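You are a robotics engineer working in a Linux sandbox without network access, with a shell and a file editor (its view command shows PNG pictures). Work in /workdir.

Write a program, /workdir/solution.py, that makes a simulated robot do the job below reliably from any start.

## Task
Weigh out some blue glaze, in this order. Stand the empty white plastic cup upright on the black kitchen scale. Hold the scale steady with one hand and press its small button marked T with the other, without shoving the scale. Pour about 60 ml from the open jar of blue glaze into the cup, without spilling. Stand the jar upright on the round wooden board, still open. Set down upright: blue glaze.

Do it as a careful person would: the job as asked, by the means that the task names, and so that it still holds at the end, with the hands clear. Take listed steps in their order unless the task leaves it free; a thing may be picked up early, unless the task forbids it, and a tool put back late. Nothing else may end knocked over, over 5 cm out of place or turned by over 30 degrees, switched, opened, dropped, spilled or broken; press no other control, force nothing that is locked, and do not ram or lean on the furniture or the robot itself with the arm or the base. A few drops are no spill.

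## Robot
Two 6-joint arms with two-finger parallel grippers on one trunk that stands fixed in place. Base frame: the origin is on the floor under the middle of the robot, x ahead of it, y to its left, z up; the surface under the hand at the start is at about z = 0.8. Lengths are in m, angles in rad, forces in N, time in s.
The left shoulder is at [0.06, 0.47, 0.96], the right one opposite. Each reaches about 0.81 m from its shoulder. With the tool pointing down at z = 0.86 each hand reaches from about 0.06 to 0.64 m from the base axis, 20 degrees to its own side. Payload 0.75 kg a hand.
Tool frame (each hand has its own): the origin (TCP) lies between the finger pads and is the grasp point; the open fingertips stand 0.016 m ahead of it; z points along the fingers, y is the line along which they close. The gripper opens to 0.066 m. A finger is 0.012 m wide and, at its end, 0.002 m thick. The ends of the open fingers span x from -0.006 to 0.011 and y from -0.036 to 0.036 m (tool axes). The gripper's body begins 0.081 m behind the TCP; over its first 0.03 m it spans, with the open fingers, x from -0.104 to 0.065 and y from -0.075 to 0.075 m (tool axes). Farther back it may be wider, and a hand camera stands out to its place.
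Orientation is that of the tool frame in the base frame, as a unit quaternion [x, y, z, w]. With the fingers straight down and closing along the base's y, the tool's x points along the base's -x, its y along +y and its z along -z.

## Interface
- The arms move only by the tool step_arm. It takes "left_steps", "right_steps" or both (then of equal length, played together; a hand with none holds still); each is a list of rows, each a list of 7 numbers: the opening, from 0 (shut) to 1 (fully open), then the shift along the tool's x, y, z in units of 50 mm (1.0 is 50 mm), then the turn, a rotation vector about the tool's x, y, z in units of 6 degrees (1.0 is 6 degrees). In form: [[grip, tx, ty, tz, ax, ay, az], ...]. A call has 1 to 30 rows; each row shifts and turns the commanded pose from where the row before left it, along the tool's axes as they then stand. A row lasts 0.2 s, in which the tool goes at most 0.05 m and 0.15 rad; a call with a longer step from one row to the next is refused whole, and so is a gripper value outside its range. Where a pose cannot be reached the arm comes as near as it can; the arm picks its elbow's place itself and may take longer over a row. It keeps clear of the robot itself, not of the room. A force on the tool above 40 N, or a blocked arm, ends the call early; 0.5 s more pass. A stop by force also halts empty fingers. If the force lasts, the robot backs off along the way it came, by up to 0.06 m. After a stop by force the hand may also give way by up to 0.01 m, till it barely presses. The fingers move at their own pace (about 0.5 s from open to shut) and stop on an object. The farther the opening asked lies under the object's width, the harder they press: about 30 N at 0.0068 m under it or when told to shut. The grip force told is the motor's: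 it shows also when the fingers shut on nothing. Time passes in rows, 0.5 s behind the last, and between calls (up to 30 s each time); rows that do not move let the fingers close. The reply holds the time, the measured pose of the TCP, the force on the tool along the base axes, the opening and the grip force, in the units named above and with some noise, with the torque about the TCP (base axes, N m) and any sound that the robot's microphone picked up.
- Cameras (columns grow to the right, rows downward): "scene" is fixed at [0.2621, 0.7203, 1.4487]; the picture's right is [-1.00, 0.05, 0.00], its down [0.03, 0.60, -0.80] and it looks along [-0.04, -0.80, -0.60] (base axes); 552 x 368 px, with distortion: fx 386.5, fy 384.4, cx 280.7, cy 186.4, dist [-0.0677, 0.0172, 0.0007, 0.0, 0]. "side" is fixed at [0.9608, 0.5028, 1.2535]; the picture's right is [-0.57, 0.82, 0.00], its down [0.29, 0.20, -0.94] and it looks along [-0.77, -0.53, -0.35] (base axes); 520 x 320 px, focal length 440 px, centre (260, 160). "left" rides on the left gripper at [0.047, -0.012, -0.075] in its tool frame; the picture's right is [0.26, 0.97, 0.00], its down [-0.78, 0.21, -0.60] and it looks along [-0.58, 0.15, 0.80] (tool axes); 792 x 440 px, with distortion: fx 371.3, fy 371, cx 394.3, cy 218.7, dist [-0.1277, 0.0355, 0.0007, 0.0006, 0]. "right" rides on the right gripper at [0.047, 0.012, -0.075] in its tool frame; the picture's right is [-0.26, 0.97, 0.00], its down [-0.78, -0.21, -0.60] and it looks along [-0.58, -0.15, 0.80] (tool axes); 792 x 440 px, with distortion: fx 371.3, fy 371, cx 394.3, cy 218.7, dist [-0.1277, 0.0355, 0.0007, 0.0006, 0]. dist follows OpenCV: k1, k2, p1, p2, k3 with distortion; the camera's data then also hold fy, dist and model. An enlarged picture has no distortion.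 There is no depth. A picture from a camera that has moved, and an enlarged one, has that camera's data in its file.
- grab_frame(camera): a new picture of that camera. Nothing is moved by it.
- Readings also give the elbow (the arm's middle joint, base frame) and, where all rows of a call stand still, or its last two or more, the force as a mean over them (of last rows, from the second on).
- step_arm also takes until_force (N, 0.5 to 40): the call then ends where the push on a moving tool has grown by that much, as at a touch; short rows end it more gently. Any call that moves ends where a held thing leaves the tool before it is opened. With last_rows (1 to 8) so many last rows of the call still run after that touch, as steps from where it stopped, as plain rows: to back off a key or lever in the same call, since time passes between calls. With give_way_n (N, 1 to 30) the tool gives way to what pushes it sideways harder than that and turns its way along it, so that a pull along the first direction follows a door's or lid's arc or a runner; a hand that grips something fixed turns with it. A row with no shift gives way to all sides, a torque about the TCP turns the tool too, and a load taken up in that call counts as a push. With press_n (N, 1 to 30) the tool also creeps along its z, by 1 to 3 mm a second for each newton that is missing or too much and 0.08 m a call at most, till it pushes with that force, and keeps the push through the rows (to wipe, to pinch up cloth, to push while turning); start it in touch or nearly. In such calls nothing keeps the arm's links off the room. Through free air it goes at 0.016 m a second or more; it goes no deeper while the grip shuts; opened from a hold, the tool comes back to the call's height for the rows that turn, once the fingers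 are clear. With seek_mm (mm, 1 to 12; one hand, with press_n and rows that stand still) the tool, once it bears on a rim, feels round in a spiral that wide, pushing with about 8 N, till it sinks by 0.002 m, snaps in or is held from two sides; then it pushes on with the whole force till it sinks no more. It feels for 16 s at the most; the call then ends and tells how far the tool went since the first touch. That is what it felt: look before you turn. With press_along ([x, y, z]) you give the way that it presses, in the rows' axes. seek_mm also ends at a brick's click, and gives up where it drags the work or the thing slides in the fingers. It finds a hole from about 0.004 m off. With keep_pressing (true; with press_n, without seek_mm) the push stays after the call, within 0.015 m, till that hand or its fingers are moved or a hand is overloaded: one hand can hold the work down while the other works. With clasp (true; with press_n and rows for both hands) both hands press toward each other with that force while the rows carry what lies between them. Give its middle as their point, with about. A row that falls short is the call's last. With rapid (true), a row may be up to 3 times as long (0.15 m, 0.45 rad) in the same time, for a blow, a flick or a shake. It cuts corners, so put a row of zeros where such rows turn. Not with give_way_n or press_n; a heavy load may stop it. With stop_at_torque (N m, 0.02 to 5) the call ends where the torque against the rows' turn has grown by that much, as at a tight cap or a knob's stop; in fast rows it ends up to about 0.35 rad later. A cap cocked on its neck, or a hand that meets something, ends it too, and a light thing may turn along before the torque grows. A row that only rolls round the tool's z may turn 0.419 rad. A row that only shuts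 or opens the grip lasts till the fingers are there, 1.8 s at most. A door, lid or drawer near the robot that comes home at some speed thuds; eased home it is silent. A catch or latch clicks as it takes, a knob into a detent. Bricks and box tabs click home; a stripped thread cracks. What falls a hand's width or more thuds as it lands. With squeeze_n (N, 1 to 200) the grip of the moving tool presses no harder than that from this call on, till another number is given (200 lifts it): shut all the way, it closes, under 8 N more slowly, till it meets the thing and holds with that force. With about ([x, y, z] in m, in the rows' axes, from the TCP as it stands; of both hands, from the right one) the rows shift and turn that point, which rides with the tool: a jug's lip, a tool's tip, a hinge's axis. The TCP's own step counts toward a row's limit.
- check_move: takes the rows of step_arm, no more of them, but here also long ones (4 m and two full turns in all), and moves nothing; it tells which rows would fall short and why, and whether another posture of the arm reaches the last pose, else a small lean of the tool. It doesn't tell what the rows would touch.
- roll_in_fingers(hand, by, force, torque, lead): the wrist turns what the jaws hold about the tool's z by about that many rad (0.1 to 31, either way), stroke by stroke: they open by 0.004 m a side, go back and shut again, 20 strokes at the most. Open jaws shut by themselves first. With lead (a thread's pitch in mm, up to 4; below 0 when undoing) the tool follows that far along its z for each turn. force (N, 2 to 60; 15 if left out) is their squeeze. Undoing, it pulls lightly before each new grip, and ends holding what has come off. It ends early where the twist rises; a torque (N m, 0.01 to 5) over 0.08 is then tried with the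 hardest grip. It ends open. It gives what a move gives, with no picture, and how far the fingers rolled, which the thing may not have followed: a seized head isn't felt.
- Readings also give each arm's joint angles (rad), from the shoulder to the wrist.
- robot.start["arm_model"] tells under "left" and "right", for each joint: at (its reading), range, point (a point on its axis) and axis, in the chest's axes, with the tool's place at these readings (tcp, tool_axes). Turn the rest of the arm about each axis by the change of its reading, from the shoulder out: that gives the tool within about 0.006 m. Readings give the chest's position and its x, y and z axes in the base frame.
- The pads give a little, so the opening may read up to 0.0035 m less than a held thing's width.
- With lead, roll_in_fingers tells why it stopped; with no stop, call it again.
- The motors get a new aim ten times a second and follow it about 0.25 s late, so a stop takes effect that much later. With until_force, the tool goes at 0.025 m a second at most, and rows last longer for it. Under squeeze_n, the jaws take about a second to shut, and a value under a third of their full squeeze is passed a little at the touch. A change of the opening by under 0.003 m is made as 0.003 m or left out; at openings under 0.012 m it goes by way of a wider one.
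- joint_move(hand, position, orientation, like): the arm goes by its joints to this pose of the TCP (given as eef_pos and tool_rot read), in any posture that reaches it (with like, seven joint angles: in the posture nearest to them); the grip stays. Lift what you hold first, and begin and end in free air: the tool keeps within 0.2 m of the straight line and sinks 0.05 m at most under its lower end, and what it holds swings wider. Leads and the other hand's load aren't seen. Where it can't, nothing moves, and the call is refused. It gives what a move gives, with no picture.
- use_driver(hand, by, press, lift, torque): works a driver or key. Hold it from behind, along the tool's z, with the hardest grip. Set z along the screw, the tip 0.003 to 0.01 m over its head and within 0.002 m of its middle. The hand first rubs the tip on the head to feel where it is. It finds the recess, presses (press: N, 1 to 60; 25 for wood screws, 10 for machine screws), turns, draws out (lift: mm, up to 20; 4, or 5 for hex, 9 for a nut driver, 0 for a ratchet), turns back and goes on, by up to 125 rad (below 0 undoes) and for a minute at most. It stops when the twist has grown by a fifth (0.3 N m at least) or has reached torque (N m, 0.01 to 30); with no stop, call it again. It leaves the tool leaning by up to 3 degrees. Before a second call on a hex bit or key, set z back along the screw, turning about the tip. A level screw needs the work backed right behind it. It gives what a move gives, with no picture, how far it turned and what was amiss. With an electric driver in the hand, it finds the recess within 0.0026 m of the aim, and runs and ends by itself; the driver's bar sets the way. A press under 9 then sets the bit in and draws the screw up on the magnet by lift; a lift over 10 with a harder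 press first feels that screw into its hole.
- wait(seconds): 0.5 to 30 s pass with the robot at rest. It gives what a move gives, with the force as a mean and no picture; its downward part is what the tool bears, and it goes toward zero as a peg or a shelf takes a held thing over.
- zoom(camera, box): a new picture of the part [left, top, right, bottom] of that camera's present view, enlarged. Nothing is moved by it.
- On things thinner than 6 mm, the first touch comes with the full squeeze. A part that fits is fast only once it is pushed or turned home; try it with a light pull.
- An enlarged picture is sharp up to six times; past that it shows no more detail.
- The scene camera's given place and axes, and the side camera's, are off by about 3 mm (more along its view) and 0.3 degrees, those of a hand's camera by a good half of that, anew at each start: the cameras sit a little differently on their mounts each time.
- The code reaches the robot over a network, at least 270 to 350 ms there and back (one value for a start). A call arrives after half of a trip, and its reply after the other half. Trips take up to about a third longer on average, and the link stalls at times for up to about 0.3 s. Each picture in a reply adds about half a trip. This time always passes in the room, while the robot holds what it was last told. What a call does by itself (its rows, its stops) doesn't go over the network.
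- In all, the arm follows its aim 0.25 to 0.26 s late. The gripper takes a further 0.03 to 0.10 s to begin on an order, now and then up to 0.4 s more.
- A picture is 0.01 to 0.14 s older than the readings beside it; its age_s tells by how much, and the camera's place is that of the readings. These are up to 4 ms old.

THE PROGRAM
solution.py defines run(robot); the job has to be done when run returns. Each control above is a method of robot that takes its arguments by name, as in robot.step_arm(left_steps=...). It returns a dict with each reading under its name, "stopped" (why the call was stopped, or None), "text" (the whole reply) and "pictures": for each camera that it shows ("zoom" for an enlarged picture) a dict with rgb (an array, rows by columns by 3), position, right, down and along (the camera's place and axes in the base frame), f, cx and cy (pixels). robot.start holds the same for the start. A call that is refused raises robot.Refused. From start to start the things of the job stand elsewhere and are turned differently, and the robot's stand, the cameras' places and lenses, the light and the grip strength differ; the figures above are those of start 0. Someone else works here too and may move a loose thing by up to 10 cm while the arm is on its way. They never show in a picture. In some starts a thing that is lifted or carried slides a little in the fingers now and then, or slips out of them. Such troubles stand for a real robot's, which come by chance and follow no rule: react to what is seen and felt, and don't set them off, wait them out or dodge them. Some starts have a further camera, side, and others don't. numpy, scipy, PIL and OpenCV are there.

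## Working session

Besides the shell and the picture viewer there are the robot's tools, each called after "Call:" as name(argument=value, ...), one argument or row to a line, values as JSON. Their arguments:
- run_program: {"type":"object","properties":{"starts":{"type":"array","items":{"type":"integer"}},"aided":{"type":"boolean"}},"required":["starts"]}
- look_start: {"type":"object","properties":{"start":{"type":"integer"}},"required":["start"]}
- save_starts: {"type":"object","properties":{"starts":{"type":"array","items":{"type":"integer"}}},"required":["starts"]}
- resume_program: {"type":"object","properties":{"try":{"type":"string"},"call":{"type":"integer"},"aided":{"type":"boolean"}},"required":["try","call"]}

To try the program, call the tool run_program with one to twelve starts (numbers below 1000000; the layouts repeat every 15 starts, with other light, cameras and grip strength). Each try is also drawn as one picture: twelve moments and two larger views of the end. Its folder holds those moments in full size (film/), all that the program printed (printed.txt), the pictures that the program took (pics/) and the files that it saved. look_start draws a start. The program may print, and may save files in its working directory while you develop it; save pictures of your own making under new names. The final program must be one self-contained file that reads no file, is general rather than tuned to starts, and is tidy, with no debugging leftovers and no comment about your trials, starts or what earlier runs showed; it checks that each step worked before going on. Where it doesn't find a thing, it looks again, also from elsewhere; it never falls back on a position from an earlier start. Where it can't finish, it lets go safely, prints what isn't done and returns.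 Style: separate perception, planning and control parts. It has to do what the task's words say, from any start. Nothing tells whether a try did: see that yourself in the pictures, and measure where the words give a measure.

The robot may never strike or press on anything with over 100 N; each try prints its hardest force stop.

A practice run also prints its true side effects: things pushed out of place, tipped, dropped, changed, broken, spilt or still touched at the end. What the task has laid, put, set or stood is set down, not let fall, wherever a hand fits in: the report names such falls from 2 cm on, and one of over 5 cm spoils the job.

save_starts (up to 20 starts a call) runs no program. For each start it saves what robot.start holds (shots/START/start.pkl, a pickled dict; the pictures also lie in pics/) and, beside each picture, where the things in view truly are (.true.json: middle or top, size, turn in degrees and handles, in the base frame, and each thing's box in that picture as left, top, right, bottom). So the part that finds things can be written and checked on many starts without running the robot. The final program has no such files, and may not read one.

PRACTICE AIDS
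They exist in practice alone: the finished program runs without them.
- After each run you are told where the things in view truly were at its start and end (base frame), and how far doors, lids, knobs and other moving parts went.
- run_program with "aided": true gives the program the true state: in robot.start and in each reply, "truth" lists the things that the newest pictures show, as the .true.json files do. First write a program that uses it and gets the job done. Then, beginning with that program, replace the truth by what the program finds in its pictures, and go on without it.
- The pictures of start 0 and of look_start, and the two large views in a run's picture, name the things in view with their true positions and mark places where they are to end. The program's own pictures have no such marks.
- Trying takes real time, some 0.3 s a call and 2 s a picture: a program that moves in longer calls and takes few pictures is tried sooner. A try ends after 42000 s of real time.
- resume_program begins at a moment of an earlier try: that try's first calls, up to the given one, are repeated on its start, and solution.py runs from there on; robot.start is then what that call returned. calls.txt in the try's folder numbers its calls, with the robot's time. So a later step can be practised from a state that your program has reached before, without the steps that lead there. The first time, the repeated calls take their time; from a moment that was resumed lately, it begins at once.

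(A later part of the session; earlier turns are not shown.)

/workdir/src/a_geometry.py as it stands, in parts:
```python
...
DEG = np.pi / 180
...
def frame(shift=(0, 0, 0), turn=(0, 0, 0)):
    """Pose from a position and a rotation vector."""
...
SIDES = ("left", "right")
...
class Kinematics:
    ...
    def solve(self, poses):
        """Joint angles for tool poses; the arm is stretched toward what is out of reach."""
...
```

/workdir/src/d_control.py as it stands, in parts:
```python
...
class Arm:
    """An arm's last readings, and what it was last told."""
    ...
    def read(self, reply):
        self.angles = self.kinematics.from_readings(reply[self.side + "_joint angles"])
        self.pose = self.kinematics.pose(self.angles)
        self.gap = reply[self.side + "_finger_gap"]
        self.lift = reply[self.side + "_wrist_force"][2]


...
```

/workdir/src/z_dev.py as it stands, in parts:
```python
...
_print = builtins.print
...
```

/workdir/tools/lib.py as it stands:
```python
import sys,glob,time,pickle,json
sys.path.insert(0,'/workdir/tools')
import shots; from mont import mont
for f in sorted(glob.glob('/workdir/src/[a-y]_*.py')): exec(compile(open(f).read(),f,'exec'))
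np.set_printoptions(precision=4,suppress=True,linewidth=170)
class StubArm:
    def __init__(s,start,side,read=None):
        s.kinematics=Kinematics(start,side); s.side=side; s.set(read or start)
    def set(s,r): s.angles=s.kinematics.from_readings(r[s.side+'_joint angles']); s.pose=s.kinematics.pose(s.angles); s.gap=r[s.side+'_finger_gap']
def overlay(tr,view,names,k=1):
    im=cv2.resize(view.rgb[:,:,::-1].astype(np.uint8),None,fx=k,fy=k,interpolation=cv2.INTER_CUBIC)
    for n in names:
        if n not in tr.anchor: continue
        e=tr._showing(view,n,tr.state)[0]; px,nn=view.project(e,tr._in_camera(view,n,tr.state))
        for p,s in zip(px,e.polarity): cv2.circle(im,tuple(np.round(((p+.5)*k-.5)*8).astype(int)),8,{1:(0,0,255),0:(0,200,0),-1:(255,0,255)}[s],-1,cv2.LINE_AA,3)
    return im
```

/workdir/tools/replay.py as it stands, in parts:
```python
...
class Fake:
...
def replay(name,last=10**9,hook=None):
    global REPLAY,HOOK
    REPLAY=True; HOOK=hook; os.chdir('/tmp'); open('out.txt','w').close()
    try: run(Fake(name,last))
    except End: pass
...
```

View /workdir/view/a.png

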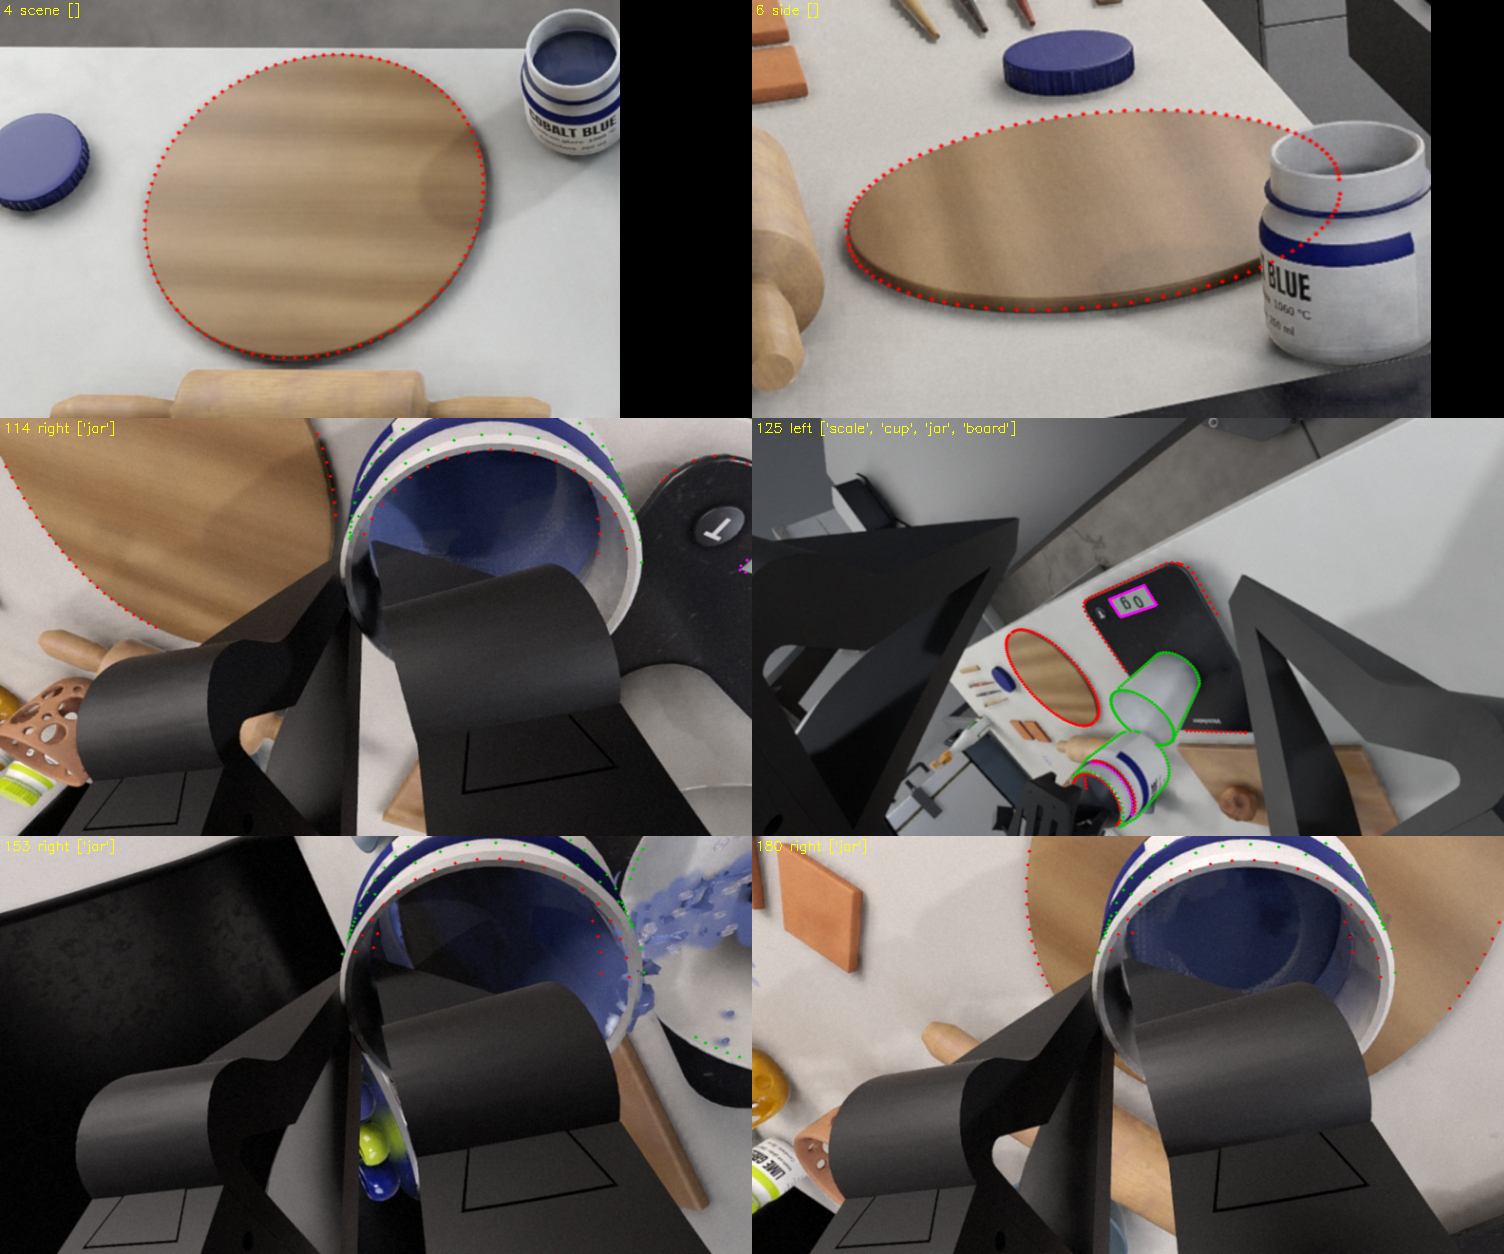

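```bash
cd /workdir && cat > /tmp/t15.py <<'E'
import pickle,sys
exec(open('/workdir/tools/replay.py').read().split("if __name__")[0])
def history(run):
    """true command per call, from the logged rows"""
    F=Fake(run); out=[]; arms={h:Arm(F.start,h) for h in SIDES}; cmd={h:arms[h].pose for h in SIDES}
    for i,(n,k,r) in enumerate(F.D['log']):
        if n not in('step_arm','wait') or isinstance(r,str): continue
        before={h:arms[h].angles for h in SIDES}
        for a in arms.values(): a.read(r)
        for h in SIDES:
            rows=k.get(h+'_steps')
            if not rows: continue
            P=[cmd[h]]
            for w in rows: P.append(P[-1]@frame(np.array(w[1:4])*.05,np.array(w[4:])*6*DEG))
            cmd[h]=arms[h].pose if r['stopped'] else P[-1]; Q=arms[h].kinematics.solve(np.array(P))
            out.append(dict(n=i+1,h=h,q=arms[h].angles,moved=arms[h].angles-before[h],lead=Q[-1]-arms[h].angles,last=Q[-1]-Q[max(0,len(Q)-5)],gap=arms[h].gap,rows=len(rows),pose=arms[h].pose,kin=arms[h].kinematics))
    return out
if __name__=='__main__':
  H=history(sys.argv[1])
  for j in range(6):
    for h in SIDES:
      for load in(0,1):
        A=[(np.sign(x['last'][j]),x['lead'][j]/DEG) for x in H if x['h']==h and abs(x['moved'][j])>.5*DEG and abs(x['last'][j])>.5*DEG and x['moved'][j]*x['last'][j]>0 and (h=='right' and .003<x['gap']<.007)==load and x['q'][2]>.35]
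        if len(A)>3: A=np.array(A); _print(j,h,load,*[f'{s:+d} n{(A[:,0]==s).sum()} {np.percentile(A[A[:,0]==s,1],[10,50,90]).round(2)}' for s in(1,-1) if (A[:,0]==s).any()])
E
python3 /tmp/t15.py 017_start2
```

```text
0 left 0 +1 n7 [-0.51 -0.04  0.34] -1 n5 [-0.24 -0.08  0.06]
0 right 0 +1 n8 [0.02 0.22 0.87] -1 n4 [-0.11  0.21  0.59]
0 right 1 +1 n7 [0.11 0.16 0.19] -1 n1 [0.15 0.15 0.15]
1 left 0 +1 n12 [0.64 0.8  1.05] -1 n8 [-1.38 -0.57 -0.16]
1 right 0 +1 n10 [0.48 0.68 0.77] -1 n8 [-1.24 -0.69 -0.28]
1 right 1 +1 n7 [-0.42  0.3   0.61] -1 n4 [-2.38 -1.92 -1.26]
2 left 0 +1 n13 [0.12 0.42 0.8 ] -1 n8 [-0.62 -0.37  0.34]
2 right 0 +1 n10 [0.21 0.27 0.44] -1 n7 [-0.58 -0.5  -0.22]
2 right 1 +1 n10 [0.15 0.4  0.68] -1 n5 [-0.57 -0.05  0.63]
3 left 0 +1 n9 [0.13 0.71 0.78] -1 n9 [-0.47 -0.11  0.18]
3 right 0 +1 n5 [-0.37 -0.1   0.29] -1 n8 [-0.89 -0.2  -0.01]
3 right 1 -1 n13 [-0.7  -0.5  -0.34]
4 left 0 +1 n11 [-0.16  0.09  0.51] -1 n13 [-0.66 -0.41 -0.31]
4 right 0 +1 n8 [-0.08  0.19  0.37] -1 n11 [-0.35 -0.23 -0.05]
4 right 1 +1 n6 [-0.48  0.13  0.34] -1 n9 [-0.33 -0.05  0.03]
5 left 0 +1 n11 [-0.1  0.1  0.5] -1 n9 [-0.78 -0.49  0.15]
5 right 0 +1 n9 [-0.03  0.28  0.83] -1 n9 [-0.43 -0.07  0.37]
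5 right 1 +1 n9 [0.17 0.37 0.64] -1 n3 [-0.08 -0.03  0.22]
```

```bash
cd /workdir; ls; wc -l src/*; cat tools/build.sh; cat src/a_geometry.py
```

```text
__pycache__
exp
pics
runs
shots
solution.py
src
start0
tools
view
  298 src/a_geometry.py
  574 src/b_perception.py
  247 src/c_planning.py
  115 src/d_control.py
  321 src/e_job.py
   76 src/z_dev.py
 1631 total
#!/bin/sh
cd /workdir; if [ "$1" = final ]; then cat src/[a-y]_*.py; else cat src/[a-z]_*.py; fi > solution.py; python3 -m py_compile solution.py && wc -l solution.py
"""Weigh out glaze with a two-armed robot.

The cup goes on the scale, the scale is steadied and tared, 60 ml are poured while the
display is read, and the jar is stood on the round board.

Parts: geometry, known shapes, kinematics, perception, planning, control, the job.
Poses are 4 x 4 matrices in the base frame; most functions take stacks of them.
"""
import itertools
from collections import namedtuple

import cv2
import numpy as np
from scipy.ndimage import map_coordinates
from scipy.spatial.transform import Rotation


class Trouble(Exception):
    """A step of the job did not work; it may be tried again."""


# ======================================================================================
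# Geometry
# ======================================================================================

UP = np.array([0.0, 0.0, 1.0])
DEG = np.pi / 180


def unit(vectors):
    return vectors / (np.linalg.norm(vectors, axis=-1, keepdims=True) + 1e-12)


def heading(angle):
    """Level unit vector at this azimuth."""
    return np.stack([np.cos(angle), np.sin(angle), np.zeros_like(angle)], axis=-1)


def frame(shift=(0, 0, 0), turn=(0, 0, 0)):
    """Pose from a position and a rotation vector."""
    shift, turn = np.broadcast_arrays(np.asarray(shift, float), np.asarray(turn, float))
    pose = np.zeros(shift.shape[:-1] + (4, 4))
    matrices = Rotation.from_rotvec(turn.reshape(-1, 3).copy()).as_matrix()
    pose[..., :3, :3] = matrices.reshape(turn.shape + (3,))
    pose[..., :3, 3] = shift
    pose[..., 3, 3] = 1
    return pose


def frame_of(origin, axes):
    """Pose from a position and its three axes."""
    pose = frame(origin)
    pose[:3, :3] = Rotation.from_matrix(np.transpose(axes)).as_matrix()
    return pose


def spin(axis, angle):
    """Turn about the x (0), y (1) or z (2) axis."""
    return frame(turn=np.multiply.outer(angle, np.eye(3)[axis]))


def place(pose):
    return pose[..., :3, 3]


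def turn_of(pose):
    return Rotation.from_matrix(pose[..., :3, :3]).as_rotvec()


def tilt_of(pose):
    return np.arccos(np.clip(pose[..., 2, 2], -1, 1))


def raised(pose, height):
    return frame(np.multiply.outer(height, UP)) @ pose


def carry(pose, points):
    """Points (n x 3) of a frame, in the frame's parent."""
    return points @ np.swapaxes(pose[..., :3, :3], -1, -2) + place(pose)[..., None, :]


def blend(first, last, shares):
    """Poses on the straight way from one pose to another."""
    turns = np.outer(shares, turn_of(np.linalg.inv(first) @ last))
    poses = first @ frame(turn=turns)
    poses[:, :3, 3] = place(first) + np.outer(shares, place(last) - place(first))
    return poses


def grid(*ranges):
    """All combinations of the values, one flat array for each range."""
    return [values.ravel() for values in np.meshgrid(*ranges, indexing="ij")]


def all_round(count):
    return np.arange(count) * 2 * np.pi / count


def ring(radius, height, count=60):
    return radius * heading(all_round(count)) + height * UP


def rounded_rectangle(width, length, corner, height):
    arcs = []
    for quarter, (x, y) in enumerate([(1, 1), (-1, 1), (-1, -1), (1, -1)]):
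        middle = [x * (width / 2 - corner), y * (length / 2 - corner), height]
        arcs.append(middle + corner * heading((quarter + np.linspace(0, 1, 6)) * np.pi / 2))
    return np.vstack(arcs)


def with_radius(centres, radius):
    radii = np.broadcast_to(radius, centres.shape[:-1])
    return np.concatenate([centres, radii[..., None]], axis=-1)


def apart(spheres, others):
    """Least distance between two sets of spheres (x, y, z, radius)."""
    ours, theirs = spheres[..., :, None, :], others[..., None, :, :]
    distances = np.linalg.norm(ours[..., :3] - theirs[..., :3], axis=-1)
    return (distances - ours[..., 3] - theirs[..., 3]).min((-2, -1))


def hidden(eye, targets, spheres):
    """Which of the targets lie behind one of the spheres."""
    rays = targets - eye[..., None, :]
    ranges = np.linalg.norm(rays, axis=-1, keepdims=True)
    centres = spheres[..., :3] - eye[..., None, :]
    along = unit(rays) @ np.swapaxes(centres, -1, -2)
    spare = (centres ** 2).sum(-1) - spheres[..., 3] ** 2
    return ((along > 0) & (along < ranges) & (along ** 2 > spare[..., None, :])).any(-1)


# ======================================================================================
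# Known shapes. A thing's frame lies in the middle of its top, z up.
# ======================================================================================

TABLE = 0.8
WORK_AREA = np.array([[0.17, -0.58], [0.58, 0.50]])
TARGET_ML = 60
GRAMS_PER_ML = 1.0

# hull: points round the outside; colour: mix of red, green and blue in which it stands out;
# faintest: least relative contrast of its edges; rim: mean radius of a vessel's rim.
Shape = namedtuple("Shape", "height radius hull colour faintest rim", defaults=[None])
SHAPES = {
    "scale": Shape(0.018, 0.139, np.vstack([rounded_rectangle(0.17, 0.22, 0.018, -0.0005),
                                            rounded_rectangle(0.17, 0.22, 0.018, -0.004),
                                            rounded_rectangle(0.156, 0.206, 0.016, -0.018)]),
                   (0.3, 0.5, 0.2), 0.15),
    "board": Shape(0.008, 0.115, np.vstack([ring(0.1145, -0.001), ring(0.1145, -0.007)]),
                   (0.0, 0.0, 1.0), 0.15),
    "cup": Shape(0.075, 0.040, np.vstack([ring(0.0395, 0), ring(0.031, -0.074)]),
                 (0.3, 0.5, 0.2), 0.03, 0.0385),
    "jar": Shape(0.083, 0.038, np.vstack([ring(0.032, 0), ring(0.038, -0.025),
                                          ring(0.038, -0.079)]),
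                 (0.7, 0.3, 0.0), 0.08, 0.0305),
}
VESSELS = ("cup", "jar")
SUPPORTS = ("scale", "board")

# Places on the scale. Only the strip beside the display can be pressed without being weighed.
PAN = np.array([0.0, 0.018, 0.0])
DISPLAY = np.array([0.0, -0.087, 0.0])
DISPLAY_SIZE = np.array([0.0607, 0.025])
BUTTON = np.array([0.055, -0.087, 0.003])
STEADY_SPOT = np.array([-0.062, -0.090, 0.0])
DISPLAY_OUTLINE = rounded_rectangle(*DISPLAY_SIZE, 0.0002, 0.0) + DISPLAY

# The display's digits, in cells of 1.5 mm.
DIGITS = """
........ ....-... ...--... ...-.... ........ ........ ...--... .------. ...--... ...--...
.-+##+-. ..+##-.. .-####-. .-###+-. ...-##-. .######. .-####-. +######- .+####-. .-###+-.
.+#++#+. .####-.. -##--##. -##-+##. ...+##+. -#+----. .+#--##. -----##- -#+--##. -##-+#+.
-#+..+#- -+.+#-.. -+-..+#- -+-..##. ..-#+#+. -#+..... -#+..-.. ....-#+. -#+..+#- +#+..+#-
-#+..+#- ...+#-.. .....##. ....-#+. ..#+-#-. -#+++-.. +#----.. ....+#.. -#+.-##. +#-..+#-
-#-..+#- ...+#-.. ....+#+. ..-##+-. .++.-#-. -#####+. +#+###+. ...-#-.. .-####-. -#+..##-
-#-..+#- ...+#-.. ..-+#+.. ..-+##-. -#-.-#-. -+-..+#- +#+.-##- ...##... -##-+#+. .+#####-
-#-..+#- ...+#-.. .-##-... .....+#- ##+-+#+- .....+#- +#-..+#- ..-#+... +#-..+#- ..-+-+#-
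-#+..+#. ...+#-.. .##-.... ++-..+#- +######+ -+-..+#- -#+..+#- ..+#-... +#-..+#- .--..+#.
.+#--#+. .--##+-- +##++++- -#+-+##. ....-#-. -#+-+##. .##--##. ..##.... -#+--##- -##-+#+.
.-+##+.. -######- +######- .+####-. ....-#-. .+###+-. .-+##+-. ..#+.... .+####-. .-###+..
...--... ........ ........ ...--... ........ ....-... ........ ........ ....-... ...-....
"""
DIGIT_CELL, DIGIT_PITCH, NUMBER_MIDDLE = 0.0015, 0.012, np.array([-0.0096, 0.0022, 0.0])

# The hand as spheres (x, y, z, radius) in the tool frame; a finger's y counts from its pad.
FULL_GAP = 0.066
FINGERTIP = np.array([0.0025, 0.0, 0.018])
FINGER = np.array([(7, 1, 13, 5), (-2, 4, 10, 6), (5, 5, 3, 9), (3, 9, -7, 12), (0, 15, -18, 17),
                   (1, 15, -26, 18), (-11, 10, -43, 15), (22, 13, -51, 10), (17, 22, -55, 14),
                   (11, 10, -70, 19)]) / 1000
PALM = np.array([(0, -58, -93, 26), (0, -20, -93, 26), (0, 20, -93, 26), (0, 58, -93, 26),
                 (-82, 0, -112, 32), (-45, 0, -120, 24), (0, 0, -130, 36), (0, 0, -165, 35),
                 (52, 0, -86, 24)]) / 1000
CAMERA_SPHERE = 2 * len(FINGER) + len(PALM) - 1


def standing(name, position, yaw=0.0, floor=TABLE):
    """Pose of a thing that stands upright on a surface."""
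    top = [position[0], position[1], floor + SHAPES[name].height]
    return frame(top, np.multiply.outer(yaw, UP))


def lies_over(name, pose, point, margin=0.0):
    """Whether a point is over the top of the scale or the board, this far from the edge."""
    x, y, _ = carry(np.linalg.inv(pose), point[None])[0]
    outline = cv2.convexHull(np.float32(SHAPES[name].hull[:, :2]))
    return cv2.pointPolygonTest(outline, (float(x), float(y)), True) > margin


def foot_of(name, pose):
    return carry(pose, -SHAPES[name].height * UP[None])[..., 0, :]


def vessel_spheres(name, pose):
    """Three rings of spheres that fill a vessel."""
    depths = np.linspace(0.014, SHAPES[name].height - 0.014, 3)
    centres = np.vstack([ring(SHAPES[name].radius - 0.018, -depth, 6) for depth in depths])
    return with_radius(carry(pose, centres), 0.021)


# ======================================================================================
# Kinematics
# ======================================================================================

SIDES = ("left", "right")
OTHER = {"left": "right", "right": "left"}
JOINTS = [0, 1, 3, 4, 5, 6]


class Kinematics:
    """A six-joint arm with a ball wrist, elbow up."""

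    def __init__(self, start, side):
        model = start["arm_model"][side]
        chest = frame_of(start["chest position"], start["chest axes"])
        points = carry(chest, np.array(model["point"])[JOINTS])
        mirrored = np.sign(model["axis"][0][2])
        self.signs = np.array([mirrored, 1, 1, mirrored, 1, mirrored])
        angles = self.from_readings(model["at"])
        self.limits = np.sort(self.signs[:, None] * np.array(model["range"])[JOINTS])
        self.shoulder = points[1]
        upper, fore = points[2] - points[1], points[4] - points[2]
        self.upper, self.fore = np.linalg.norm(upper), np.linalg.norm(fore)
        azimuth = np.arctan2(*(upper + fore)[1::-1])
        upper_lean, fore_lean = (np.arctan2(v @ heading(azimuth), v[2]) for v in (upper, fore))
        self.zero = np.zeros(6)
        self.zero[:3] = angles[:3] - [azimuth, upper_lean, fore_lean - upper_lean]
        self.flange = np.eye(4)
        tool = chest @ frame_of(model["tcp"], model["tool_axes"])
        self.flange = np.linalg.inv(self.pose(angles)) @ tool

    def from_readings(self, readings):
        """The six joint angles, counted the same way round for both arms."""
        return self.signs * np.array(readings)[JOINTS]

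    def _forearm(self, angles):
        """The elbow's place, and the frame at the wrist whose x runs along the forearm."""
        base, lean, bend = np.moveaxis(angles - self.zero, -1, 0)[:3]
        upper = spin(2, base) @ spin(1, lean - np.pi / 2)
        elbow = self.shoulder + self.upper * upper[..., :3, 0]
        wrist = upper @ spin(1, bend)
        wrist[..., :3, 3] = elbow + self.fore * wrist[..., :3, 0]
        return elbow, wrist

    def pose(self, angles):
        roll, pitch, twist = np.moveaxis(angles, -1, 0)[3:]
        wrist = self._forearm(angles)[1]
        return wrist @ spin(0, roll) @ spin(1, pitch) @ spin(0, twist) @ self.flange

    def solve(self, poses):
        """Joint angles for tool poses; the arm is stretched toward what is out of reach."""
        wrist = poses @ np.linalg.inv(self.flange)
        reach = place(wrist) - self.shoulder
        length = np.minimum(np.linalg.norm(reach, axis=-1), self.upper + self.fore)
        cosine = (length ** 2 - self.upper ** 2 - self.fore ** 2) / (2 * self.upper * self.fore)
        bend = np.arccos(np.clip(cosine, -1, 1))
        angles = np.zeros(bend.shape + (6,)) + self.zero
        angles[..., 0] += np.arctan2(reach[..., 1], reach[..., 0])
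        angles[..., 1] += (np.arctan2(np.hypot(reach[..., 0], reach[..., 1]), reach[..., 2])
                           - np.arctan2(self.fore * np.sin(bend), self.upper + self.fore * np.cos(bend)))
        angles[..., 2] += bend
        hand = np.swapaxes(self._forearm(angles)[1], -1, -2)[..., :3, :3] @ wrist[..., :3, :3]
        angles[..., 3] = np.arctan2(hand[..., 1, 0], -hand[..., 2, 0])
        angles[..., 4] = np.arccos(np.clip(hand[..., 0, 0], -1, 1))
        angles[..., 5] = np.arctan2(hand[..., 0, 1], hand[..., 0, 2])
        return angles

    def spheres(self, angles, gap):
        """Fingers, palm, forearm and upper arm as spheres."""
        finger = FINGER + [0, gap / 2, 0, 0]
        hand = np.vstack([finger, finger * [1, -1, 1, 1], PALM])
        elbow, wrist = self._forearm(angles)
        links = [place(wrist) + share * (elbow - place(wrist)) for share in np.linspace(0, 1, 8)]
        links += [elbow + share * (self.shoulder - elbow) for share in np.linspace(0.2, 1, 5)]
        centres = np.concatenate([carry(self.pose(angles), hand[:, :3]), np.stack(links, -2)], -2)
        return with_radius(centres, np.r_[hand[:, 3], np.full(len(links), 0.038)])
```

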